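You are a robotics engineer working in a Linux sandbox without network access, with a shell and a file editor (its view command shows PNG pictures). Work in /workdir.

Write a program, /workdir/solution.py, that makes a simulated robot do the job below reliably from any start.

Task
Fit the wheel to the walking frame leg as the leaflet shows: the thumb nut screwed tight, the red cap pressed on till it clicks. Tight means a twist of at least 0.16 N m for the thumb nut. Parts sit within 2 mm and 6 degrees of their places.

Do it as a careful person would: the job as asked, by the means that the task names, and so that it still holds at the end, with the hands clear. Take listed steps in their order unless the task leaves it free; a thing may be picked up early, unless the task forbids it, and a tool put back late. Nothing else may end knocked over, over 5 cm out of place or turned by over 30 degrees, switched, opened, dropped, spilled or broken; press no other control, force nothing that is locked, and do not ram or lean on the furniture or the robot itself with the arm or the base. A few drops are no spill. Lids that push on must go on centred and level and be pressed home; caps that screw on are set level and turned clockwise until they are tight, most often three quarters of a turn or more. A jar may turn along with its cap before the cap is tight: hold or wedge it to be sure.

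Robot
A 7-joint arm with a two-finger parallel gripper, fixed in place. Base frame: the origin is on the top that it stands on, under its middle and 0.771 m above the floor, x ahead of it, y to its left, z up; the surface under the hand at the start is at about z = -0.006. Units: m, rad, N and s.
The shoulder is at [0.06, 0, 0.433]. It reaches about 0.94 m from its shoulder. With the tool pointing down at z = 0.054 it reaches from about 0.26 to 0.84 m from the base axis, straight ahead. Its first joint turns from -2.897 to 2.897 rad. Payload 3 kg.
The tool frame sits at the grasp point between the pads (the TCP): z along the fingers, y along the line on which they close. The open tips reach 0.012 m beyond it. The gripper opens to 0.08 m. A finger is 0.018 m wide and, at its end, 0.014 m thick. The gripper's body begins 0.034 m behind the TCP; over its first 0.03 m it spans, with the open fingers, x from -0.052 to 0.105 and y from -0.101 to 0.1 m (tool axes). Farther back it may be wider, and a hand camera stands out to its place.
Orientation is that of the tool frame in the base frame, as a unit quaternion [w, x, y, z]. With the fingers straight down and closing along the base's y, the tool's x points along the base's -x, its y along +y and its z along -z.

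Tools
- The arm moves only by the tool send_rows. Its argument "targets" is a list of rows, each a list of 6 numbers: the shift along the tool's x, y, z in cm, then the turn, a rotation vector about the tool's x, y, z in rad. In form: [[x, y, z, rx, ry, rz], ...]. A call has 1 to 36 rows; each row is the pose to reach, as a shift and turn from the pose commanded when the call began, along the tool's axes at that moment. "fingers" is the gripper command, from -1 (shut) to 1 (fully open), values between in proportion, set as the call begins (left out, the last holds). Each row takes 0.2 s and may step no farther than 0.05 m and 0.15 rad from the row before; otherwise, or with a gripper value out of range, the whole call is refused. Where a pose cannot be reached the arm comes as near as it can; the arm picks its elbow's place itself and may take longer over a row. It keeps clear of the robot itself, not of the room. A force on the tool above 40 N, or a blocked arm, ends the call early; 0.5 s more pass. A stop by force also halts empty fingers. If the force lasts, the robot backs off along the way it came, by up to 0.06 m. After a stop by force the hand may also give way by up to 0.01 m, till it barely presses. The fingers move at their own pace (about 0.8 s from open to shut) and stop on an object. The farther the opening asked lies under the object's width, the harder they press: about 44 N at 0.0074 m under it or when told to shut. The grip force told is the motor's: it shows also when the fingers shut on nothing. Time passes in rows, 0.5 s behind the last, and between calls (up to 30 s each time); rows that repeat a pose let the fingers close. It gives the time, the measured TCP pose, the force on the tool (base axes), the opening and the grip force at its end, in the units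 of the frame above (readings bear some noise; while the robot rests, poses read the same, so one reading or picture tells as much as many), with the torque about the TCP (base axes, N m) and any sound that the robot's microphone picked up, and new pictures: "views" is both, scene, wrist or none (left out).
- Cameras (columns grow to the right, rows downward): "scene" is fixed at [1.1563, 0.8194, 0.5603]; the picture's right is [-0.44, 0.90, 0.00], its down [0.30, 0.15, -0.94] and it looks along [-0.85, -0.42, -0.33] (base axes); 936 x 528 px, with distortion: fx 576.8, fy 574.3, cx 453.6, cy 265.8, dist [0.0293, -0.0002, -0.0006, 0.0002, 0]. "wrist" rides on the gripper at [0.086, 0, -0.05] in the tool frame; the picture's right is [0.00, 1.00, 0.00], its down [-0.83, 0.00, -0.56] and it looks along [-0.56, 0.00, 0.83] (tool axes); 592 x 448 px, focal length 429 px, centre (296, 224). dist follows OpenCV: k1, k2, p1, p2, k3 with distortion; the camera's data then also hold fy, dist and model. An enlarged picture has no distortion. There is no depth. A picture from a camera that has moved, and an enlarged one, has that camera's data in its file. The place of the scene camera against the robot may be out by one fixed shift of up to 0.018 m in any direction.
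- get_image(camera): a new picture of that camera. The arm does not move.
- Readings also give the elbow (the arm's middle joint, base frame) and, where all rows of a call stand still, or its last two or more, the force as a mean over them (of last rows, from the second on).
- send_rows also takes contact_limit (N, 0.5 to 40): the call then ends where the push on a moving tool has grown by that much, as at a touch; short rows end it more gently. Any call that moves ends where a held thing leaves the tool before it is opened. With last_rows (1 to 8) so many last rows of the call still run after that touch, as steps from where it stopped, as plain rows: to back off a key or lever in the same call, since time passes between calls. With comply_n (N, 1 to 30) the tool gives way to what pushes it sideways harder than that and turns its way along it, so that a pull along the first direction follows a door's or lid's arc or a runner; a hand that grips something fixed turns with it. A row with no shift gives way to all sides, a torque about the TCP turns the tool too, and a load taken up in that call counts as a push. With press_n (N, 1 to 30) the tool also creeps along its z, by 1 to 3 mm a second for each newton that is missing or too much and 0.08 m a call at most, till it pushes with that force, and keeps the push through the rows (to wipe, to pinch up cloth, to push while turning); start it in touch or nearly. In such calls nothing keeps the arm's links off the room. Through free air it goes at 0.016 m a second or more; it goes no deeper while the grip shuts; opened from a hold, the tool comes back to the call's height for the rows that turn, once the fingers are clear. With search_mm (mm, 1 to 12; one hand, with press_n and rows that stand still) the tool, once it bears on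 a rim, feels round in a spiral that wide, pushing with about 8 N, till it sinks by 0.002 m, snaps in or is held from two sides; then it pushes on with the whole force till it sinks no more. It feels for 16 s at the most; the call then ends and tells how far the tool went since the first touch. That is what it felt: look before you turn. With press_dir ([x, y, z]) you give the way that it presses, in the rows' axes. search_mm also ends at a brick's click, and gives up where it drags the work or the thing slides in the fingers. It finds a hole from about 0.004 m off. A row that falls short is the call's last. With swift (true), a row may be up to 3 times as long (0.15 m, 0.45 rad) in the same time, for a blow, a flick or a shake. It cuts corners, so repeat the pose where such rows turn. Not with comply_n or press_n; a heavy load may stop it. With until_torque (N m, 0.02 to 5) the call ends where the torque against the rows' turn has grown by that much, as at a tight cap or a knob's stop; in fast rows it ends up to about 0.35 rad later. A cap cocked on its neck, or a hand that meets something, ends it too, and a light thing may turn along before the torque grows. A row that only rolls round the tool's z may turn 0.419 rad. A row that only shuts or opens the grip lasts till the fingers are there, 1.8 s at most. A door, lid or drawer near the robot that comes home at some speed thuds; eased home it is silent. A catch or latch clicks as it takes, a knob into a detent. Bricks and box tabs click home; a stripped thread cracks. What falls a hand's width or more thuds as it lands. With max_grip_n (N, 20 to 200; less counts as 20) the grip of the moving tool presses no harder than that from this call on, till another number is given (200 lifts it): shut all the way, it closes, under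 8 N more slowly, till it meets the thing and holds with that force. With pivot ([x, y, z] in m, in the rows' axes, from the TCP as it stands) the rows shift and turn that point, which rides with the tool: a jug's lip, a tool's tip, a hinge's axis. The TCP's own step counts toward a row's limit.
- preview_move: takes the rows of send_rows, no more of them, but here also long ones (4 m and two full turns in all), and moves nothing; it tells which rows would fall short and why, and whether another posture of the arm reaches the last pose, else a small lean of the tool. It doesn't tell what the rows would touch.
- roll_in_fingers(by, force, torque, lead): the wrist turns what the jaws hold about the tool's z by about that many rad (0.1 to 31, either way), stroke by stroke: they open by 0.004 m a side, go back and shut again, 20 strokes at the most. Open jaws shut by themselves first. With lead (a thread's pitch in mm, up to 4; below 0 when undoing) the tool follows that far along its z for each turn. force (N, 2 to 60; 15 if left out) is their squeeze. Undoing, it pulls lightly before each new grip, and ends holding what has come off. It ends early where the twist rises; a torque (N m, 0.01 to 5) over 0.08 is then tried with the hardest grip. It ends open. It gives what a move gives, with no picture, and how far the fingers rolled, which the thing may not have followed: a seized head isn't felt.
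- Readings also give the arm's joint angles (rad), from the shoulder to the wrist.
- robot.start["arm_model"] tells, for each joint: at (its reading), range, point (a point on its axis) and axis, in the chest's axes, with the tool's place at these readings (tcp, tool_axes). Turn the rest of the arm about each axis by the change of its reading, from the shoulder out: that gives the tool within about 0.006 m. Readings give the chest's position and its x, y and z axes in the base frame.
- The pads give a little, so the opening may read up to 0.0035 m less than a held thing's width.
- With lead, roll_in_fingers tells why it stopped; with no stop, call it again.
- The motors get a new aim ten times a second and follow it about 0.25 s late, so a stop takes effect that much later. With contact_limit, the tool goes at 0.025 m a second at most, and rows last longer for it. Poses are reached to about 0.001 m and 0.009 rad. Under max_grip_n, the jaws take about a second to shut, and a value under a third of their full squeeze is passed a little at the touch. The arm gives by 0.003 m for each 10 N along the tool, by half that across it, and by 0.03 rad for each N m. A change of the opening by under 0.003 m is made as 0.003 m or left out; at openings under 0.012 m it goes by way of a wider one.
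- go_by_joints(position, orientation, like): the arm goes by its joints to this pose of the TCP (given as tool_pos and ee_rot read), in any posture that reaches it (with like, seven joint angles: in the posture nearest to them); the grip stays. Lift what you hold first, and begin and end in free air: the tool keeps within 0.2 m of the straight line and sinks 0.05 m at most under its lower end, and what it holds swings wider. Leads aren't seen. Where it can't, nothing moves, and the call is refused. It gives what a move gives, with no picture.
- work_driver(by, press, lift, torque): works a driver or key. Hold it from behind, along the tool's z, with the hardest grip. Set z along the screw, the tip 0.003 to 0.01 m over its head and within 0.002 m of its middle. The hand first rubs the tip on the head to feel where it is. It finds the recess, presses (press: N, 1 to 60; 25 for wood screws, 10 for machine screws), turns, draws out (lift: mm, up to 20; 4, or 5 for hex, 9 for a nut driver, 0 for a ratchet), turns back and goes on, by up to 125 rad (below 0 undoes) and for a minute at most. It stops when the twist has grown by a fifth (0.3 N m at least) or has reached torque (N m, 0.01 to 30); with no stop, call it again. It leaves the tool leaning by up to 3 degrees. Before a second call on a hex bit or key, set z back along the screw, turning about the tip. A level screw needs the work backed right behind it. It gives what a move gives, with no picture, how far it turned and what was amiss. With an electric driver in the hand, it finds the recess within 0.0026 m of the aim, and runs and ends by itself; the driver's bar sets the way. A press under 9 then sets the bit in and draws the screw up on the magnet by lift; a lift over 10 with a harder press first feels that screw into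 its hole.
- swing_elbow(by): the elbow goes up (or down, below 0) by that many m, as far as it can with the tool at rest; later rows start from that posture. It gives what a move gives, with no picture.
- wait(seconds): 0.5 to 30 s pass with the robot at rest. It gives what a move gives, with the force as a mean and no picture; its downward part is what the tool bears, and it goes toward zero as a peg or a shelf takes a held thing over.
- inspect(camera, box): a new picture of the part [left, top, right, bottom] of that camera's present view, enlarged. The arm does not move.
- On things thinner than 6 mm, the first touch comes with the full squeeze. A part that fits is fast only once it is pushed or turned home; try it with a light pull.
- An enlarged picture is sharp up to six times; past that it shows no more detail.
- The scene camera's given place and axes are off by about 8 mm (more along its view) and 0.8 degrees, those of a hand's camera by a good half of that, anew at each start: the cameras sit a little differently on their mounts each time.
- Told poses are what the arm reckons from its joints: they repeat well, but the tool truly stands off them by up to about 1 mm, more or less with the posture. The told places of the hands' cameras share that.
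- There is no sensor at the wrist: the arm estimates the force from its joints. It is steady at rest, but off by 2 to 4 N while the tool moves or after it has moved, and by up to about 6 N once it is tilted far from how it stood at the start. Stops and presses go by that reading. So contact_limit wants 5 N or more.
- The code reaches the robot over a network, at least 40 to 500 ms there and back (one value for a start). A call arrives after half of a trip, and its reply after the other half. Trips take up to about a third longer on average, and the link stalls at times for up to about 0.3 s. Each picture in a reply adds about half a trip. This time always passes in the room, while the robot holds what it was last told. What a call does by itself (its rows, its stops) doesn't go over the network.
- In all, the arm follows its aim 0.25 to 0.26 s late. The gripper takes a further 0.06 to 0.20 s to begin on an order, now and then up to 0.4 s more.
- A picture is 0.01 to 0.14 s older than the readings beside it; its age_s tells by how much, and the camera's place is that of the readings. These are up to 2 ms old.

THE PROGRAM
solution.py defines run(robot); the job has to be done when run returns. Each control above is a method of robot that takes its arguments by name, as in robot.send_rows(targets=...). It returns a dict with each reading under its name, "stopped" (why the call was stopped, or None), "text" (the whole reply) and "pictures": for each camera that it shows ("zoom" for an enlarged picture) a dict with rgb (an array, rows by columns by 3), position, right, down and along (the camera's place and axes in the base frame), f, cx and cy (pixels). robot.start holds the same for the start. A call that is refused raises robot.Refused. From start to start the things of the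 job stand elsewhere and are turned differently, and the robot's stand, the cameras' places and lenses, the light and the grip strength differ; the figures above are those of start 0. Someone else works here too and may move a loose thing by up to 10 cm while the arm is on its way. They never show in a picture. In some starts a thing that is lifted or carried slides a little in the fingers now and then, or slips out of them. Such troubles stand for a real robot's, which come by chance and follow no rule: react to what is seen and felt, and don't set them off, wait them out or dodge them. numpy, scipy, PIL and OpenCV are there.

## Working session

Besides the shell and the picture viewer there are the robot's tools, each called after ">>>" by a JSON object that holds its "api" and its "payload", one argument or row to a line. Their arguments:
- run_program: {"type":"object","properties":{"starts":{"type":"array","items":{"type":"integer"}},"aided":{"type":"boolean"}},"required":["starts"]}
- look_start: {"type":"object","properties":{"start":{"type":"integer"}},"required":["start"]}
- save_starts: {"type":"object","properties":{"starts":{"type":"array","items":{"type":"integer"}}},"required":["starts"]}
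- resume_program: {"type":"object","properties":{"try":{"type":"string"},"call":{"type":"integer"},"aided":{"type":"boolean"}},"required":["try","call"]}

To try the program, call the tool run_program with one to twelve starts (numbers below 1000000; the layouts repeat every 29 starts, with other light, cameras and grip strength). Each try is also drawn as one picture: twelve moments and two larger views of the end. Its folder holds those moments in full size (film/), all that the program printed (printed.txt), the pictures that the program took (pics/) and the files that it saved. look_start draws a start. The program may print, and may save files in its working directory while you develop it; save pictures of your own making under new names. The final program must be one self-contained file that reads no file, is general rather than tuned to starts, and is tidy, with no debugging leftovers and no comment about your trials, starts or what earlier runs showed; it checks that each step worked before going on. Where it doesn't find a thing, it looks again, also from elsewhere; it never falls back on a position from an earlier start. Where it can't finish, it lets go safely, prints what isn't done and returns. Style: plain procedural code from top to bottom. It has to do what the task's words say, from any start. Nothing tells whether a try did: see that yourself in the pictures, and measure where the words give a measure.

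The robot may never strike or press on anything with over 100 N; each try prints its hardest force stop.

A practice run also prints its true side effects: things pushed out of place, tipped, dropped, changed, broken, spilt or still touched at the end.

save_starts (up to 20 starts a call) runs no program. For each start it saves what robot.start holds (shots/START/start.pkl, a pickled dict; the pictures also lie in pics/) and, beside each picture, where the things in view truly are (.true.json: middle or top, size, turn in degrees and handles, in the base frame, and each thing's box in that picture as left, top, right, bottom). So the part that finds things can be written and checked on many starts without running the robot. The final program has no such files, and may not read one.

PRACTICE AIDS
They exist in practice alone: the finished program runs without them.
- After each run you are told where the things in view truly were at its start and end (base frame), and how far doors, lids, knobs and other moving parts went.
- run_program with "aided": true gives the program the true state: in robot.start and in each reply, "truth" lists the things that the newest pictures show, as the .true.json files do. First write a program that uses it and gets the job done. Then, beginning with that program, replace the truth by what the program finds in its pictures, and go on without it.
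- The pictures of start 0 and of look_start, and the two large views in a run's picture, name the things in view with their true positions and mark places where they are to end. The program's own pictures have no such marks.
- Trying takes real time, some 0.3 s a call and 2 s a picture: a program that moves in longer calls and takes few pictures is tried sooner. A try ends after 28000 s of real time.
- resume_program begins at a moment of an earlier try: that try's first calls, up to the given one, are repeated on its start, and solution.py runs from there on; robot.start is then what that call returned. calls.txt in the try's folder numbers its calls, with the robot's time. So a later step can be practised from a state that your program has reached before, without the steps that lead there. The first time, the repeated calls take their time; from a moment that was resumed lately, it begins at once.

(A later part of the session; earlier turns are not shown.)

```bash
cd /workdir && ls && cat build.sh && cat src/a_base.py
```

```text
build.sh
cal.pkl
ex1.py
ex2.py
ex3.py
ex4.py
ex5.py
ex6.py
kin.py
ld.py
lib0.py
off.py
pics
runs
sheet.py
shots
solution.py
src
start0
t_cal.py
t_geo.py
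t_hand.py
t_mat.py
t_plan.py
t_prof.py
t_rims.py
t_spot.py
t_tomo.py
tab.py
#!/bin/bash
# ./build.sh [dev] [extra.py]
cd /workdir
python3 - "$@" <<'P'
import sys
r=lambda f:open(f'src/{f}.py').read()
a=r('a_base'); k=a.index('\nARM = {}')
s=a[:k]+r('shapes')+a[k:]+''.join(r(f) for f in ('b_fit','c_spot','d_plan','e_look','f_task'))
for f in sys.argv[:0:-1]: s+='\n'+r(f)
open('solution.py','w').write(s); compile(s,'s','exec'); print(s.count('\n'),'lines')
P
"""Fits the wheel to the walking frame leg.

The leaflet's order is spacer, bearing, wheel, bearing, washer, thumb nut, cap.
The scene camera finds the mat, the wrist camera does all the measuring: it is
first calibrated on one of the parts, and from then on the outlines of the parts
and of the axle are fitted to enlarged pictures, on the mat, in the fingers and
on the axle. Lengths are in metres and in the base frame unless marked as mm.
"""
import cv2
import numpy as np
from scipy.optimize import least_squares
from scipy.spatial.transform import Rotation

MM = 0.001
UP = np.array([0.0, 0.0, 1.0])

TIP = 0.012             # the fingertips, beyond the TCP
PALM = 0.034            # the gripper's body, behind the TCP
FULL_OPENING = 0.08
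MAT_THICKNESS = 0.004
TRAVEL_HEIGHT = 0.165   # of the TCP over the mat
GOOD_FIT = 0.55         # the share of an outline that has to lie on edges

ARM = {}                # the latest readings
MODEL = {}              # the arm's joints and the wrist camera's mount
KIT = {}                # the mat, the axle, the loose parts and the fitted ones


class Trouble(Exception):
    """A step did not work."""


# ---------------------------------------------------------------- geometry

def unit(v):
    return v / np.maximum(np.linalg.norm(v, axis=-1, keepdims=True), 1e-12)


def turn(vector):
    return Rotation.from_rotvec(vector).as_matrix()


def rotvec(matrix):
    return Rotation.from_matrix(matrix).as_rotvec()


def heading(angle):
    return np.stack([np.cos(angle), np.sin(angle), np.zeros_like(angle)], -1)


def angle_between(a, b):
    return float(np.arccos(np.clip(unit(a) @ unit(b), -1, 1)))


def swing(a, b):
    """The shortest rotation that takes direction a to direction b."""
    return turn(unit(np.cross(a, b)) * angle_between(a, b))


def hand(yaw, lean=0.0):
    """Fingers down with the camera's side toward yaw; lean raises that side."""
    x = heading(yaw)
    return np.column_stack([x, np.cross(-UP, x), -UP]) @ turn([0, lean, 0])


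def yaw_of(R):
    return np.arctan2(R[0, 1], -R[1, 1])


def bearing_of(p):
    """Direction and level distance of a point from the shoulder."""
    d = p - MODEL["shoulder"]
    return np.arctan2(d[1], d[0]), np.hypot(d[0], d[1])


def wrist_roll(p, R):
    """The last joint's angle for this pose, within its range."""
    middle = MODEL["range"][6].mean()
    return (bearing_of(p)[0] - yaw_of(R) - middle) % (2 * np.pi) - np.pi + middle


# -------------------------------------------------------------- kinematics

def forward(q):
    """TCP, tool axes and Jacobian at these joint angles."""
    R, t = np.eye(3), MODEL["chest"]
    axes, points = [], []
    turns = turn(MODEL["axis"] * (q - MODEL["at"])[:, None])
    for axis, point, T in zip(MODEL["axis"], MODEL["point"], turns):
        axes.append(R @ axis)
        points.append(R @ point + t)
        t, R = t + R @ (point - T @ point), R @ T
    tcp, axes = R @ MODEL["tcp"] + t, np.array(axes)
    jacobian = np.vstack([np.cross(axes, tcp - np.array(points)).T, axes.T])
    return tcp, R @ MODEL["tool_axes"].T, jacobian


def posture(p, R):
    """Elbow-up joint angles for a pose, or None if it is not comfortably in reach."""
    q = np.array([bearing_of(p)[0], 0.5, 0.0, 2.2, 0.0, 0.44, wrist_roll(p, R)])
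    freedom = np.array([1, 1, 0.5, 1, 0.4, 1, 1])
    for _ in range(40):
        tcp, axes, jacobian = forward(q)
        error = np.r_[p - tcp, rotvec(R @ axes.T)]
        if np.abs(error).max() < 5e-4:
            low, high = MODEL["range"].T
            inside = np.all((q > low + 0.05) & (q < high - 0.04))
            return q if inside and q[3] > 0.75 and abs(q[2]) < 0.8 and abs(q[4]) < 1.2 else None
        A = jacobian * freedom
        step = freedom * (A.T @ np.linalg.solve(A @ A.T + 1e-4 * np.eye(6), error))
        q = q + step * min(1.0, 0.4 / np.abs(step).max())
    return None


# ------------------------------------------------------------------ motion

def read(reply):
    w, x, y, z = reply["ee_rot"]
    ARM.update(p=np.array(reply["tool_pos"]), R=Rotation.from_quat([x, y, z, w]).as_matrix(),
               q=np.array(reply["joint angles"]), width=reply["grip_width"],
               twist=reply["moment"][2], force=np.array(reply["contact_force"]),
               stopped=reply["stopped"], text=reply["text"])
    ARM["heard"] = ARM.get("heard", "") + reply["text"].partition("heard:")[2].partition("\n")[0]
    return reply


def line(p0, R0, p1, R1, step):
    """Poses along a straight line; the hand turns the way that the wrist allows."""
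    yaws = [bearing_of(p)[0] + np.pi - wrist_roll(p, R) for p, R in ((p0, R0), (p1, R1))]
    leans = [rotvec(hand(yaw).T @ R) for yaw, R in zip(yaws, (R0, R1))]
    sweep = abs(yaws[1] - yaws[0]) + np.linalg.norm(leans[1] - leans[0])
    count = int(max(1, np.ceil(np.linalg.norm(p1 - p0) / step), np.ceil(sweep / 0.13)))
    return [(p0 + (p1 - p0) * k,
             hand(yaws[0] + (yaws[1] - yaws[0]) * k) @ turn(leans[0] + (leans[1] - leans[0]) * k))
            for k in np.arange(1, count + 1) / count]


def as_rows(poses):
    return [np.r_[100 * ARM["R"].T @ (p - ARM["p"]), rotvec(ARM["R"].T @ R)].tolist()
            for p, R in poses]


def move(robot, p, R=None, step=0.03, rest=0, **options):
    """Moves in a straight line. False if the move was stopped or fell short."""
    R = ARM["R"] if R is None else R
    for _ in range(12):
        poses = line(ARM["p"], ARM["R"], p, R, step)
        last = len(poses) <= 20
        read(robot.send_rows(targets=as_rows(poses + poses[-1:] * rest if last else poses[:18]),
                             **options))
        if ARM["stopped"] or "out of reach" in ARM["text"]:
            return False
        if last:
            return True
    return False


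def settle(robot, p, R):
    """Takes out what is left of a move's error."""
    for _ in range(3):
        if np.linalg.norm(p - ARM["p"]) < 0.3 * MM and np.linalg.norm(rotvec(ARM["R"].T @ R)) < 0.006:
            return
        move(robot, p, R, rest=1)


def feel(robot, p, limit, R=None):
    """Moves slowly toward p. False if a push of that many newtons keeps the tool from getting there."""
    for _ in range(4):
        before, width = ARM["p"], ARM["width"]
        if move(robot, p, R, step=0.004, contact_limit=limit):
            return True
        if np.linalg.norm(ARM["p"] - before) < MM or ARM["width"] < width - 0.004:
            break
    return np.linalg.norm(p - ARM["p"]) < 0.7 * MM


def set_jaws(robot, opening):
    fingers = float(np.clip(2 * opening / FULL_OPENING - 1, -1, 1))
    read(robot.send_rows(targets=[[0.0] * 6] * 4, fingers=fingers))


def lifted(p):
    """The point at travel height, and in easy reach, from which p is approached."""
    angle, distance = bearing_of(p)
    level = MODEL["shoulder"] * [1, 1, 0] + heading(angle) * np.clip(distance, 0.36, 0.76)
    return level + UP * max(p[2], KIT["mat_z"] + TRAVEL_HEIGHT)


def mend_posture(robot):
    """Brings the elbow back up and the wrist back round where they have drifted."""
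    q = posture(ARM["p"], ARM["R"])
    if q is not None and np.abs(q - ARM["q"])[[2, 4]].max() > 0.6:
        x, y, z, w = Rotation.from_matrix(ARM["R"]).as_quat()
        read(robot.go_by_joints(position=ARM["p"].tolist(), orientation=[w, x, y, z], like=q.tolist()))


def over_mat(p):
    """The nearest point to p at which the hand can turn without sweeping past the mat's sides."""
    along, across, up = on_mat(p)
    return lifted(from_mat(along, np.clip(across, -0.06, 0.06), up))


def travel(robot, p, R):
    """Goes to a pose by way of travel height. False if it did not get there."""
    start, end = lifted(ARM["p"]), lifted(p)
    legs = [(start, ARM["R"]), (end, R), (p, R)]
    if abs(wrist_roll(p, R) - wrist_roll(ARM["p"], ARM["R"])) > 0.3:
        legs[1:1] = [(over_mat(start), ARM["R"]), (over_mat(end), R)]
    for k, (point, axes) in enumerate(legs):
        if np.linalg.norm(point - ARM["p"]) > 0.003 or np.linalg.norm(rotvec(ARM["R"].T @ axes)) > 0.02:
            if not move(robot, point, axes, step=0.035) and (ARM["stopped"] or np.linalg.norm(point - ARM["p"]) > 0.03):
                return False
        if k < len(legs) - 1:
            mend_posture(robot)
    settle(robot, p, R)
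    return np.linalg.norm(p - ARM["p"]) < 0.003


def wake(robot):
    read(robot.start)
    MODEL.update({key: np.array(value, float) for key, value in robot.start["arm_model"].items()})
    MODEL["chest"] = np.array(robot.start["chest position"])
    MODEL["shoulder"] = MODEL["chest"] + MODEL["point"][1]
    wrist = robot.start["pictures"]["wrist"]
    told = np.column_stack([wrist["right"], wrist["down"], wrist["along"]])
    MODEL.update(mount_R=ARM["R"].T @ told, mount_p=ARM["R"].T @ (wrist["position"] - ARM["p"]),
                 lens={key: wrist[key] for key in ("f", "cx", "cy")}, frame=wrist["rgb"].shape[1::-1],
                 fix=np.zeros(6))


# ----------------------------------------------------------------- cameras

def project(view, points):
    """Pixels and depths of points."""
    local = (points - view["p"]) @ view["R"]
    depth = np.maximum(local[..., 2], 1e-4)
    return local[..., :2] / depth[..., None] * view["f"] + [view["cx"], view["cy"]], depth


def ray(view, pixel):
    return unit(view["R"] @ [pixel[0] - view["cx"], pixel[1] - view["cy"], view["f"]])


def on_level(view, pixel, z):
    direction = ray(view, pixel)
    return view["p"] + direction * (z - view["p"][2]) / min(direction[2], -1e-3)


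def corrected(p, R, fix):
    """A told place of the wrist camera, put right by the calibration."""
    return {"p": p + R @ fix[:3], "R": R @ turn(fix[3:])}


def wrist_view(p, R):
    """The wrist camera as it would stand with the tool in this pose."""
    return {**MODEL["lens"], **corrected(p + R @ MODEL["mount_p"], R @ MODEL["mount_R"], MODEL["fix"])}


def seeing(point, R, distance, row=None):
    """Where the TCP has to be for the wrist camera to show a point at that distance, in that row."""
    view = wrist_view(np.zeros(3), R)
    return point - view["p"] - distance * ray(view, (view["cx"], view["cy"] if row is None else row))


def as_view(picture):
    told = np.column_stack([picture["right"], picture["down"], picture["along"]])
    told = picture["position"], Rotation.from_matrix(told).as_matrix()
    return {"rgb": picture["rgb"], "f": picture["f"], "cx": picture["cx"] - 0.5, "cy": picture["cy"] - 0.5,
            "told": told, "tool": (ARM["p"], ARM["R"], ARM["width"]), **corrected(*told, MODEL["fix"])}


def wide_picture(robot):
    return as_view(robot.get_image(camera="wrist")["pictures"]["wrist"])


def close_picture(robot, point, reach):
    """An enlarged wrist picture of all that lies within reach of a point."""
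    width, height = MODEL["frame"]
    pixel, depth = project(wrist_view(ARM["p"], ARM["R"]), point)
    half = np.clip(reach * MODEL["lens"]["f"] / depth, height / 12, height / 2) * np.array([width / height, 1])
    pixel = np.clip(pixel, half, [width, height] - half)
    box = np.clip(np.r_[pixel - half, pixel + half].round(), 0, [width, height] * 2)
    return as_view(robot.inspect(camera="wrist", box=box.astype(int).tolist())["pictures"]["zoom"])
```

```bash
cd /workdir && cat src/shapes.py src/b_fit.py
```

```text
# The kit's proportions, in mm about the middle of each part and about the tip of the axle.
# Tips is how far down the fingertips take it. Rims are (radius, height), walls (radius, low, high)
# and solids (inner, outer, low, high).
SHAPES = {
    "spacer": {"radius": 9.62, "height": 11.46, "tips": -4.4,
               "rims": [(9.26, 5.73), (5.97, 5.73), (9.6, 5.25), (9.6, -5.4)],
               "walls": [(9.55, -4.5, 4.5)], "solids": [(6.2, 9.2, -5.2, 5.1)]},
    "bearing": {"radius": 12.39, "height": 7.72, "tips": -3.0,
                "rims": [(11.87, 3.8), (10.47, 3.9), (7.45, 3.9), (5.74, 3.85), (12.41, 3.3), (12.38, -3.4)],
                "walls": [(12.39, -2.5, 2.5)], "solids": [(6.1, 12.2, -3.2, 3.1)]},
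    "wheel": {"radius": 59.7, "height": 34.35, "tips": 8.5,
              "rims": [(19.05, 17.2), (13.7, 17.4), (47.85, 12.1), (43.75, 12.0), (59.65, 7.0), (59.6, -6.7)],
              "walls": [], "solids": [(14.3, 18.7, -16.8, 16.8), (44.0, 54.0, -11.7, 11.7), (0, 59.0, -6.4, 6.7)]},
    "washer": {"radius": 11.44, "height": 3.99, "tips": -3.2,
               "rims": [(11.15, 2.0), (5.52, 2.0), (11.43, 1.5), (11.42, -1.55)],
               "walls": [], "solids": [(5.9, 11.2, -1.4, 1.35)]},
    "nut": {"radius": 16.25, "height": 15.4, "tips": -4.0, "lobes": 0.04,
            "rims": [(15.62, 7.5), (5.28, 7.85), (15.62, -7.3)],
            "walls": [], "solids": [(5.6, 14.8, -7.1, 7.3)]},
    "cap": {"radius": 9.62, "height": 14.46, "tips": -4.0,
            "rims": [(9.6, 4.3), (9.6, -6.95)],
            "walls": [(9.6, -6.0, 3.5)], "solids": [(0, 9.4, -6.8, 4.0)]},
    "axle": {"radius": 4.68, "height": 108.0,
             "rims": [(3.82, 0.0), (3.85, -1.42)],
             "walls": [(4.68, -16.0, -2.5)], "solids": [(0, 3.7, -1.3, -0.05)]},
}

# How each kind shows from above: a mix of log red, green and blue, the radius (mm) at which that
# is strong, radii at which it is weak, the height (mm), and the least contrast worth a closer look.
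DARK = (-1 / 3, -1 / 3, -1 / 3)
MARKS = {
    "washer": ((0, 1, -1), 8.5, (1, 16), 11, 0.1),
    "nut": ((-1, 0, 1), 11, (21,), 13, 0.2),
    "cap": ((1, -1, 0), 5, (15,), 11, 0.2),
    "bearing": ((1, -1, 0), 9, (2, 16), 6, 0.02),
    "spacer": (DARK, 7.5, (15,), 8, 0.2),
    "wheel": (DARK, 54, (33, 70), 27, 0.1),
    "axle": (DARK, 16, (30,), 28, 0.1),
}

# The leaflet's order. Each part has the height of its middle when seated, against the axle's tip,
# and how far over that seat the fingers have to let it go at the latest (both in mm).
STEPS = [("spacer", -73.7, 3.0), ("bearing", -64.0, 3.0), ("wheel", -49.3, -1.5), ("bearing", -34.9, 8.0),
         ("washer", -29.0, 3.0), ("nut", -17.7, 5.0), ("cap", -2.1, -2.0)]


# ---------------------------------------------------------- outline fitting

def body(kind, p, R=None):
    """A part, or the axle, standing at p with its own z along its bore."""
    return {"kind": kind, "p": np.array(p, float), "R": np.eye(3) if R is None else R, "scale": KIT["scale"]}


def size(kind, measure):
    return SHAPES[kind][measure] * KIT["scale"] * MM


def finger_boxes(opening):
    """Middles and half sizes of the two fingers in the tool's axes."""
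    return [(np.array([0, side * (opening / 2 + y), z]), np.array(half)) for side in (-1, 1)
            for y, z, half in ((0.007, 0.003, (0.009, 0.007, 0.009)), (0.013, -0.02, (0.01, 0.013, 0.014)))]


def behind_fingers(view, points):
    p, R, opening = view["tool"]
    eye, points = (view["p"] - p) @ R, (points - p) @ R
    hidden = np.zeros(points.shape[:-1], bool)
    for middle, half in finger_boxes(opening):
        cuts = np.sort([(middle + side * (half + 0.7 * MM) - eye) / (points - eye + 1e-9) for side in (-1, 1)], 0)
        hidden |= cuts[0].max(-1) < np.minimum(cuts[1].min(-1), 1)
    return hidden


def outline(view, thing):
    """The edge points of a body that this view shows, in mm of its drawing, and their normals."""
    shape, factor = SHAPES[thing["kind"]], KIT["scale"] * MM
    eye = (view["p"] - thing["p"]) @ thing["R"] / factor
    lines = []
    for radius, height in shape["rims"]:
        angle = np.linspace(0, 2 * np.pi, int(np.clip(6 * radius, 60, 120)), endpoint=False) + [[0], [0.01]]
        wave = 1 + shape.get("lobes", 0) * np.cos(9 * angle)
        lines.append(heading(angle) * radius * wave[..., None] + UP * height)
    for radius, low, high in shape["walls"]:
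        if np.hypot(*eye[:2]) > 1.5 * radius:
            for side in (-1, 1):
                angle = np.arctan2(eye[1], eye[0]) + side * np.arccos(radius / np.hypot(*eye[:2]))
                heights = np.arange(low, high, 0.7) + [[0], [0.1]]
                lines.append(heading(angle) * radius + UP * heights[..., None])
    pairs = np.concatenate(lines, 1)
    points, sight = pairs[0], eye - pairs[0]
    world = thing["p"] + factor * pairs @ thing["R"].T
    pixels, _ = project(view, world)
    seen = np.all((pixels[0] > 3) & (pixels[0] < np.array(view["rgb"].shape[1::-1]) - 4), 1)
    seen &= ~behind_fingers(view, world[0])
    for inner, outer, low, high in shape["solids"]:
        ends = np.sort(np.clip((np.array([[low], [high]]) - points[:, 2]) / (sight[:, 2] + 1e-9), 0, 1), 0)
        nearest = np.clip(-(points * sight)[:, :2].sum(1) / (sight[:, :2] ** 2).sum(1), *ends)
        radii = np.linalg.norm(points[:, :2] + np.vstack([ends, nearest])[..., None] * sight[:, :2], axis=-1)
        seen &= (ends[0] == ends[1]) | (radii.min(0) > outer) | (radii.max(0) < inner)
    tangents = unit(pixels[1] - pixels[0])[seen]
    return points[seen], pixels[0][seen], tangents[:, ::-1] * [1, -1]


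def sample(image, pixels):
    return cv2.remap(image, pixels.astype(np.float32), None, cv2.INTER_LINEAR, borderMode=cv2.BORDER_REPLICATE)


def shades(rgb, blur):
    return np.log(cv2.GaussianBlur(rgb.astype(np.float32), (0, 0), blur) + 25)


def edge_field(shade, clear):
    """Edge directions as doubled angles; edges steeper than clear all count the same."""
    gx, gy = (cv2.Sobel(shade, cv2.CV_32F, dx, 1 - dx, scale=1 / 8) for dx in (1, 0))
    field = np.dstack([(gx * gx - gy * gy).sum(2), 2 * (gx * gy).sum(2)])
    return field / (np.linalg.norm(field, axis=2, keepdims=True) + np.float32(clear ** 2))


def doubled(normals):
    return np.stack([normals[..., 0] ** 2 - normals[..., 1] ** 2, 2 * normals[..., 0] * normals[..., 1]], -1)


def pixels_per_mm(view, point):
    return view["f"] * MM / project(view, point)[1]


def match(view, thing, reach):
    """For each point of the outline, the best edge within reach (mm) across it."""
    if "shade" not in view:
        view["shade"] = shades(view["rgb"], 1.3)
    points, pixels, normals = outline(view, thing)
    if len(points) < 12:
        return None
    zoom = pixels_per_mm(view, thing["p"])
    span = max(reach * zoom, 3.0)
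    offsets = np.arange(-int(span) - 2, int(span) + 3)
    along = np.array([-2.5, 0, 2.5])[:, None, None, None] * (normals[:, ::-1] * [1, -1])[:, None]
    strip = np.mean([sample(view["shade"], pixels[:, None] + offsets[:, None] * normals[:, None] + shift)
                     for shift in along], 0)
    steep = np.linalg.norm(strip[:, 2:] - strip[:, :-2], axis=2) / 2
    before, here, after = steep[:, :-2], steep[:, 1:-1], steep[:, 2:]
    clear = here / (here + 0.02) * (here >= before) * (here >= after) * (here > 0.006)
    best = np.arange(len(points)), np.argmax(clear * np.exp(-(offsets[2:-2] / span) ** 2), 1)
    fraction = (after - before)[best] / np.maximum(2 * (2 * here - before - after)[best], 1e-9)
    shift = offsets[2:-2][best[1]] + np.clip(fraction, -0.5, 0.5)
    return {"view": view, "points": points, "normals": normals, "edges": pixels + shift[:, None] * normals,
            "weight": clear[best] / zoom / np.sqrt(len(points)),
            "support": np.mean(clear[best] * (np.abs(shift) < max(1.2, 0.012 * reach * zoom, 0.17 * zoom)))}


def solve(matches, thing, prior, softness, calibrate=False):
    """The pose that brings the outline onto the matched edges. It is drawn toward the prior,
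    by its spreads in place (m) and in tilt (rad). Calibrating frees the mount and the scale too."""
    expected, place, tilt = prior
    spin = 10.0 if "lobes" in SHAPES[thing["kind"]] else 1e-3

    def unpack(x):
        fix, scale = (x[6:12] * [MM, MM, MM, 0.01, 0.01, 0.01], x[12]) if calibrate else (MODEL["fix"], KIT["scale"])
        return body(thing["kind"], thing["p"] + x[:3] * MM, thing["R"] @ turn(x[3:6] / 10)), fix, scale

    def residuals(x):
        moved, fix, scale = unpack(x)
        terms = [(moved["p"] - expected["p"]) / place, (moved["R"] - expected["R"])[:, 2] / tilt, x[5:6] / spin]
        for m in matches:
            view = {**m["view"], **corrected(*m["view"]["told"], fix)}
            pixels, _ = project(view, moved["p"] + scale * MM * m["points"] @ moved["R"].T)
            miss = ((pixels - m["edges"]) * m["normals"]).sum(1)
            limit = max(softness * pixels_per_mm(view, thing["p"]), 0.7)
            terms.append(50 * m["weight"] * limit * np.sign(miss) * np.sqrt(np.log1p((miss / limit) ** 2)))
        if calibrate:
            terms += [x[6:12] / [6, 6, 6, 0.6, 0.6, 0.6], [(scale - 1) / 0.05]]
        return np.concatenate(terms)

    start = np.zeros(6)
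    if calibrate:
        start = np.r_[start, MODEL["fix"] / [MM, MM, MM, 0.01, 0.01, 0.01], KIT["scale"]]
    moved, MODEL["fix"], KIT["scale"] = unpack(least_squares(residuals, start, x_scale="jac", ftol=1e-3, max_nfev=12).x)
    return moved


def refine(views, thing, prior, reaches=(1.2, 0.8, 0.5, 0.3)):
    """Fits a body to the edges near its outline; its support is the share of it that lies on edges."""
    for reach in reaches:
        matches = [match(view, thing, reach) for view in views]
        if None in matches:
            return {**thing, "support": 0.0}
        thing = solve(matches, thing, prior, reach / 3)
    matches = [match(view, thing, 0.3) for view in views]
    return {**thing, "support": min(m["support"] if m else 0.0 for m in matches)}


def peaks(scores, apart, count):
    """The highest local maxima, as (score, (column, row))."""
    rows, columns = np.nonzero(scores == cv2.dilate(scores, np.ones((2 * apart + 1,) * 2)))
    order = np.argsort(-scores[rows, columns])[:count]
    return [(scores[rows[k], columns[k]], np.array([columns[k], rows[k]])) for k in order]


def rough_fits(view, guesses, window):
    """Slides each guess across the picture, by up to window (m), to where its outline fits best."""
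    first = guesses[0]
    zoom = pixels_per_mm(view, first["p"])
    shrink = min(1.0, max(30 / SHAPES[first["kind"]]["radius"], 0.9) / zoom)
    small = cv2.resize(view["rgb"], None, fx=shrink, fy=shrink, interpolation=cv2.INTER_AREA)
    slack = int(window / MM * zoom * shrink) + 1
    field = np.pad(edge_field(shades(small, 0.8), 0.025), ((slack, slack + 1), (slack, slack + 1), (0, 0)))
    fits = []
    for guess in guesses:
        _, pixels, normals = outline(view, guess)
        if len(pixels) < 12:
            continue
        cells = ((pixels + 0.5) * shrink).astype(int)
        (left, top), (right, bottom) = cells.min(0), cells.max(0) + 1
        pattern = np.zeros((bottom - top, right - left, 2), np.float32)
        np.add.at(pattern, (cells[:, 1] - top, cells[:, 0] - left), doubled(normals))
        scores = cv2.matchTemplate(field[top:bottom + 2 * slack, left:right + 2 * slack], pattern, cv2.TM_CCORR)
        for score, place in peaks(scores, 3, 2):
            shift = (place - slack) / shrink / pixels_per_mm(view, guess["p"]) * MM
            fits.append((score / (len(pixels) + 20), {**guess, "p": guess["p"] + view["R"][:, :2] @ shift}))
    return [thing for _, thing in sorted(fits, key=lambda fit: -fit[0])]


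def variants(view, thing, depths, turns):
    """The body at other distances (as shares) along the line of sight, and otherwise turned."""
    spins = np.arange(3) * 2 * np.pi / 27 if "lobes" in SHAPES[thing["kind"]] else [0]
    return [body(thing["kind"], thing["p"] + depth * (thing["p"] - view["p"]),
                 turn(vector) @ thing["R"] @ turn(UP * spin))
            for depth in depths for vector in turns for spin in spins]


def alike(a, b, distance, angle):
    return np.linalg.norm(a["p"] - b["p"]) < distance and angle_between(a["R"][:, 2], b["R"][:, 2]) < angle


def best_fit(view, guesses, window, prior):
    """The best supported fit that starts from one of the guesses."""
    expected, place, _ = prior
    tried, best = [], {**guesses[0], "support": 0.0}
    for thing in rough_fits(view, guesses, window):
        sight = thing["p"] - view["p"]
        pull = sight / place
        thing["p"] = thing["p"] + sight * (pull @ ((expected["p"] - thing["p"]) / place)) / (pull @ pull + 0.015 ** -2)
        if not any(alike(thing, other, 1.5 * MM, 0.1) for other in tried):
            tried.append(thing)
            best = max(best, refine([view], thing, prior), key=lambda fit: fit["support"])
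        if len(tried) >= (4 if best["support"] > 0.7 else 14):
            break
    return best
```

```bash
cd /workdir && cat src/c_spot.py src/d_plan.py
```

```text
# ----------------------------------------------------------------- spotting

def laid_out(view, points):
    """The picture's log colours at points of a level, and which of these it shows."""
    pixels, depth = project(view, points)
    seen = np.all((pixels > 0) & (pixels < np.array(view["rgb"].shape[1::-1]) - 1), -1) & (depth > 0.01)
    return np.log(sample(view["rgb"], pixels).astype(np.float32) + 12), seen


def level_grid(middle, reach, cell, z):
    steps = np.arange(-reach, reach, cell)
    x, y = np.meshgrid(middle[0] + steps, middle[1] + steps)
    return np.dstack([x, y, np.full_like(x, z)])


def find_mat(views, middle, reach, z):
    """The mat is the largest green patch. Notes its middle, its axes and its half sizes."""
    cell = reach / 250
    points = level_grid(middle, reach, cell, z)
    green = np.zeros(points.shape[:2], np.uint8)
    for view in views:
        colours, seen = laid_out(view, points)
        seen &= (np.hypot(points[..., 0], points[..., 1]) < 1.0) & (colours.max(2) > np.log(50))
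        tint = cv2.GaussianBlur(colours[..., 1] - np.maximum(colours[..., 0], colours[..., 2] - 0.15), (0, 0), 1)
        ranked = np.sort(tint[seen])
        if len(ranked) * cell ** 2 > 0.06:
            plain, strong = ranked[len(ranked) // 3], ranked[-int(0.02 / cell ** 2)]
            green |= seen & (tint > max((plain + strong) / 2, plain + 0.08))
    green = cv2.morphologyEx(green, cv2.MORPH_OPEN, np.ones((3, 3)))
    green = cv2.morphologyEx(green, cv2.MORPH_CLOSE, np.ones((7, 7)))
    count, labels, stats, _ = cv2.connectedComponentsWithStats(green)
    if count < 2 or stats[1:, cv2.CC_STAT_AREA].max() * cell ** 2 < 0.02:
        return False
    patch = points[labels == 1 + np.argmax(stats[1:, cv2.CC_STAT_AREA])][:, :2]
    (x, y), (length, width), degrees = cv2.minAreaRect(patch.astype(np.float32))
    along = heading(np.radians(degrees + 90 * (length < width)))
    along *= np.sign(along @ ([x, y, 0] - MODEL["shoulder"]))
    KIT.update(mat_middle=np.array([x, y, 0]), mat_axes=np.column_stack([along, np.cross(UP, along), UP]),
               mat_half=np.array([max(length, width), min(length, width)]) / 2)
    return True


def on_mat(points):
    """Points in the mat's axes: along it and away from the robot, across it, and up."""
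    return (points - KIT["mat_middle"] - UP * KIT["mat_z"]) @ KIT["mat_axes"]


def from_mat(along, across, up=0.0):
    return KIT["mat_middle"] + KIT["mat_axes"] @ [along, across, KIT["mat_z"] + up]


def spots(view, kind):
    """Places where the picture shows a round patch of this kind's tint and size, best first."""
    mix, ring, plain_rings, height, least = MARKS[kind]
    z = KIT["mat_z"] + height * MM
    cell = max(1.0, ring / 12)
    points = level_grid(on_level(view, (view["cx"], view["cy"]), z), 0.34, cell * MM, z)
    colours, seen = laid_out(view, points)
    tint = cv2.GaussianBlur(colours @ np.float32(mix), (0, 0), 0.8)

    def around(radius):
        return np.array([np.roll(tint, np.round(radius / cell * step[:2]).astype(int), (0, 1))
                         for step in heading(np.arange(12) * np.pi / 6)])

    contrast = around(ring) - np.max([around(radius) for radius in plain_rings], 0)
    scores = np.partition(contrast, 3, 0)[3] * cv2.erode(seen.astype(np.uint8), np.ones((21, 21)))
    found = [(score, points[row, column]) for score, (column, row) in peaks(scores, 10, 8) if score > least]
    return [(score, point) for score, point in found if not behind_fingers(view, point[None])[0]]


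# ----------------------------------------------------------------- planning

def box(low, high):
    low, high = np.array(low) * MM, np.array(high) * MM
    return (low + high) / 2, (high - low) / 2


# The hand without its fingers, in the tool's axes: palm, body, wrist, side block, camera, bracket.
HAND_BOXES = [box((-22, -102, -70), (22, 102, -34)), box((-32, -102, -110), (32, 102, -70)),
              box((-50, -50, -220), (50, 50, -110)), box((-52, -17, -85), (-20, 17, -45)),
              box((72, -22, -90), (112, 22, -48)), box((20, -20, -100), (85, 20, -70))]
CORNERS = np.array([(x, y, z) for x in (-1, 1) for y in (-1, 1) for z in (-1, 1)])


def rim_points(thing):
    rings = [heading(np.linspace(0, 2 * np.pi, int(8 + 0.7 * radius), endpoint=False)) * radius + UP * height
             for radius, height in SHAPES[thing["kind"]]["rims"]]
    return thing["p"] + KIT["scale"] * MM * np.vstack(rings) @ thing["R"].T


def lattice(xs, ys, zs):
    return np.stack(np.meshgrid(xs, ys, zs), -1).reshape(-1, 3)


def obstacles(things):
    """Points on the leg in its jig, on the axle, on the robot's own stand and on these things."""
    leg = np.vstack([lattice(np.arange(-282, 41, 10.0), np.linspace(-27.5, 27.5, 5), [-79]),
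                     lattice([-4, 4], [-4, 4], np.arange(-70, 1, 10.0))])
    plate = np.vstack([lattice([0.15], np.linspace(-0.13, 0.22, 25), [0.06, 0.1]),
                       lattice(np.linspace(-0.1, 0.15, 18), [-0.13, 0.22], [0.06, 0.1])])
    column = MODEL["shoulder"] * [1, 1, 0] + np.vstack([0.1 * heading(np.linspace(-2, 2, 16)) + UP * z
                                                        for z in np.arange(0.12, 0.4, 0.03)])
    leg = KIT["axle"]["p"] + KIT["scale"] * MM * leg @ KIT["leg_axes"].T
    return np.vstack([leg, plate, column] + [rim_points(thing) for thing in things])


def floor_under(points):
    inside = np.all(np.abs(on_mat(points)[:, :2]) < KIT["mat_half"] + 0.004, 1)
    return KIT["mat_z"] - MAT_THICKNESS * ~inside


def crowding(path, R, opening, points):
    """How near a hand on this path comes to things, as a cost; infinite if it would touch one.
    What stands well beside the mat is not known, so reaching out there costs too."""
    local = (points[np.linalg.norm(points - path[0], axis=1) < 0.33] - path[:, None]) @ R
    gaps = [(np.abs(local - middle) - half).max(-1).min(initial=1) for middle, half in finger_boxes(opening) + HAND_BOXES]
    corners = on_mat(path[0] + np.vstack([middle + CORNERS * half for middle, half in HAND_BOXES]) @ R.T)
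    fingers, rest = min(gaps[:4]), min(*gaps[4:], corners[:, 2].min() - 0.004)
    if fingers < 1.5 * MM or rest < 4 * MM:
        return np.inf
    beside = np.abs(corners[:, 1]).max() - KIT["mat_half"][1] - 0.06
    return max(0, 1 - fingers / 0.006) + max(0, 1 - rest / 0.014) + max(0, beside / 0.03)


def way_out(p, direction, length):
    """The path that draws back from p, and goes on from there to travel height."""
    ready = p + direction * length
    return np.vstack([np.linspace(p, ready, 4), np.linspace(ready, lifted(ready), 6)[1:]])


def cheapest(options, opening, points, avoid=()):
    """The best of these (cost, path, R) that is clear and in reach, or None. Those to avoid cost more."""
    middle, present = MODEL["range"][6].mean(), wrist_roll(ARM["p"], ARM["R"])
    priced = []
    for cost, path, R in options:
        roll = wrist_roll(path[0], R)
        cost += 0.06 * abs(roll - present) + 0.03 * (roll - middle) ** 2
        priced.append((cost + 2 * sum(np.trace(R.T @ other) > 2.8 for other in avoid), path, R))
    best = None
    for cost, path, R in sorted(priced, key=lambda option: option[0]):
        if best and cost > best["cost"]:
            break
        cost += crowding(path, R, opening, points)
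        if cost < (best["cost"] if best else np.inf) and all(posture(path[k], R) is not None for k in (-1, 3, 0)):
            best = {"cost": cost, "p": path[0], "ready": path[3], "R": R}
    return best


def open_for(kind):
    return 2 * size(kind, "radius") + 0.009 if kind != "wheel" else 0.048 * KIT["scale"]


def plan_grasp(part, others, avoid=()):
    """A way to take a part by its sides, as deep and as square as its surroundings allow."""
    kind, axis = part["kind"], part["R"][:, 2]
    opening, points = open_for(kind), obstacles(others)
    ends = lattice([-0.009, 0.009], np.outer([-1, 1], opening / 2 + np.array([-0.004, 0.014])).ravel(), [TIP])
    options = []
    for yaw in np.arctan2(axis[1], axis[0]) + np.arange(24) * np.pi / 12:
        for lean in np.arange(-6, 7) * 0.15:
            R = swing(UP, axis) @ hand(yaw, lean)
            inset = np.clip(0.014 * lean, -0.005, 0.005)
            shallow = (0.009 - abs(inset)) * abs(np.sin(lean))
            p = part["p"] + axis * (size(kind, "tips") + shallow) - R @ [-inset, 0, TIP]
            tips = p + ends @ R.T
            rise = max(0, (floor_under(tips) + 0.8 * MM - tips[:, 2]).max())
            hold = size(kind, "height") / 2 - size(kind, "tips") - shallow - rise
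            if hold > 2.2 * MM:
                path = way_out(p + axis * rise, -R[:, 2], 0.045)
                eye = wrist_view(path[3], R)["p"]
                sight = np.linspace(part["p"], eye, 14)[2:]
                hidden = np.linalg.norm(points[:, None] - sight, axis=2).min() < 0.009
                options.append((abs(lean) + max(0, 6.5 - hold / MM) * 0.3 + 100 * rise + 1.5 * hidden, path, R))
    return cheapest(options, opening, points, avoid)


def upright(R, middle):
    """The pose, near to R, in which the held part stands upright with its middle there."""
    R = swing(R @ KIT["held"]["R"][:, 2], UP) @ R
    return middle - R @ KIT["held"]["p"], R


def plan_upright(middle, points, avoid=()):
    """A way to lower the held part, upright, to that place."""
    level = swing(KIT["held"]["R"][:, 2], -UP)
    poses = [upright(hand(yaw) @ level, middle) for yaw in yaw_of(ARM["R"]) + np.arange(24) * np.pi / 12]
    return cheapest([(0, way_out(p, UP, 0.04), R) for p, R in poses], open_for(KIT["held"]["kind"]), points, avoid)


def around_axle():
    """The obstacles, but for the axle and what sits close round it."""
    points = obstacles(KIT["loose"] + KIT["fitted"])
    return points[np.linalg.norm((points - KIT["axle"]["p"])[:, :2], axis=1) > 0.03]


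def plan_touch(point, lean, opening):
    """A way to bring the fingertips' lowest edge straight down along the axle, to a point."""
    turned = [hand(yaw, lean) for yaw in yaw_of(ARM["R"]) + np.arange(24) * np.pi / 12]
    rise = KIT["axle"]["p"][2] + 0.02 - point[2]
    plan = cheapest([(0, way_out(point - R @ lowest_edge(lean), UP, rise), R) for R in turned], opening, around_axle())
    if plan is None:
        raise Trouble("the hand finds no room at the axle")
    return plan


def lowest_edge(lean):
    return np.array([-0.009 * np.sign(lean), 0, TIP])


def on_axle(height):
    """The point of the axle at a height in mm of the drawing."""
    return KIT["axle"]["p"] + UP * height * KIT["scale"] * MM


def free_places(near):
    """Open places on the mat, well away from the axle and from the other parts, nearest first."""
    half_length, half_width = KIT["mat_half"] - 0.025
    points = obstacles(KIT["loose"])
    places = [from_mat(along, across) for along in np.arange(-half_length, half_length, 0.02)
              for across in np.arange(-half_width, half_width, 0.02)]
    places = [p for p in places if 0.34 < bearing_of(p)[1] < 0.72
              and np.linalg.norm((p - KIT["axle"]["p"])[:2]) > 0.15
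              and np.linalg.norm((points - p)[:, :2], axis=1).min() > 0.042]
    return sorted(places, key=lambda p: np.linalg.norm(p - near) + max(0, 0.42 - bearing_of(p)[1]) * 3)
```

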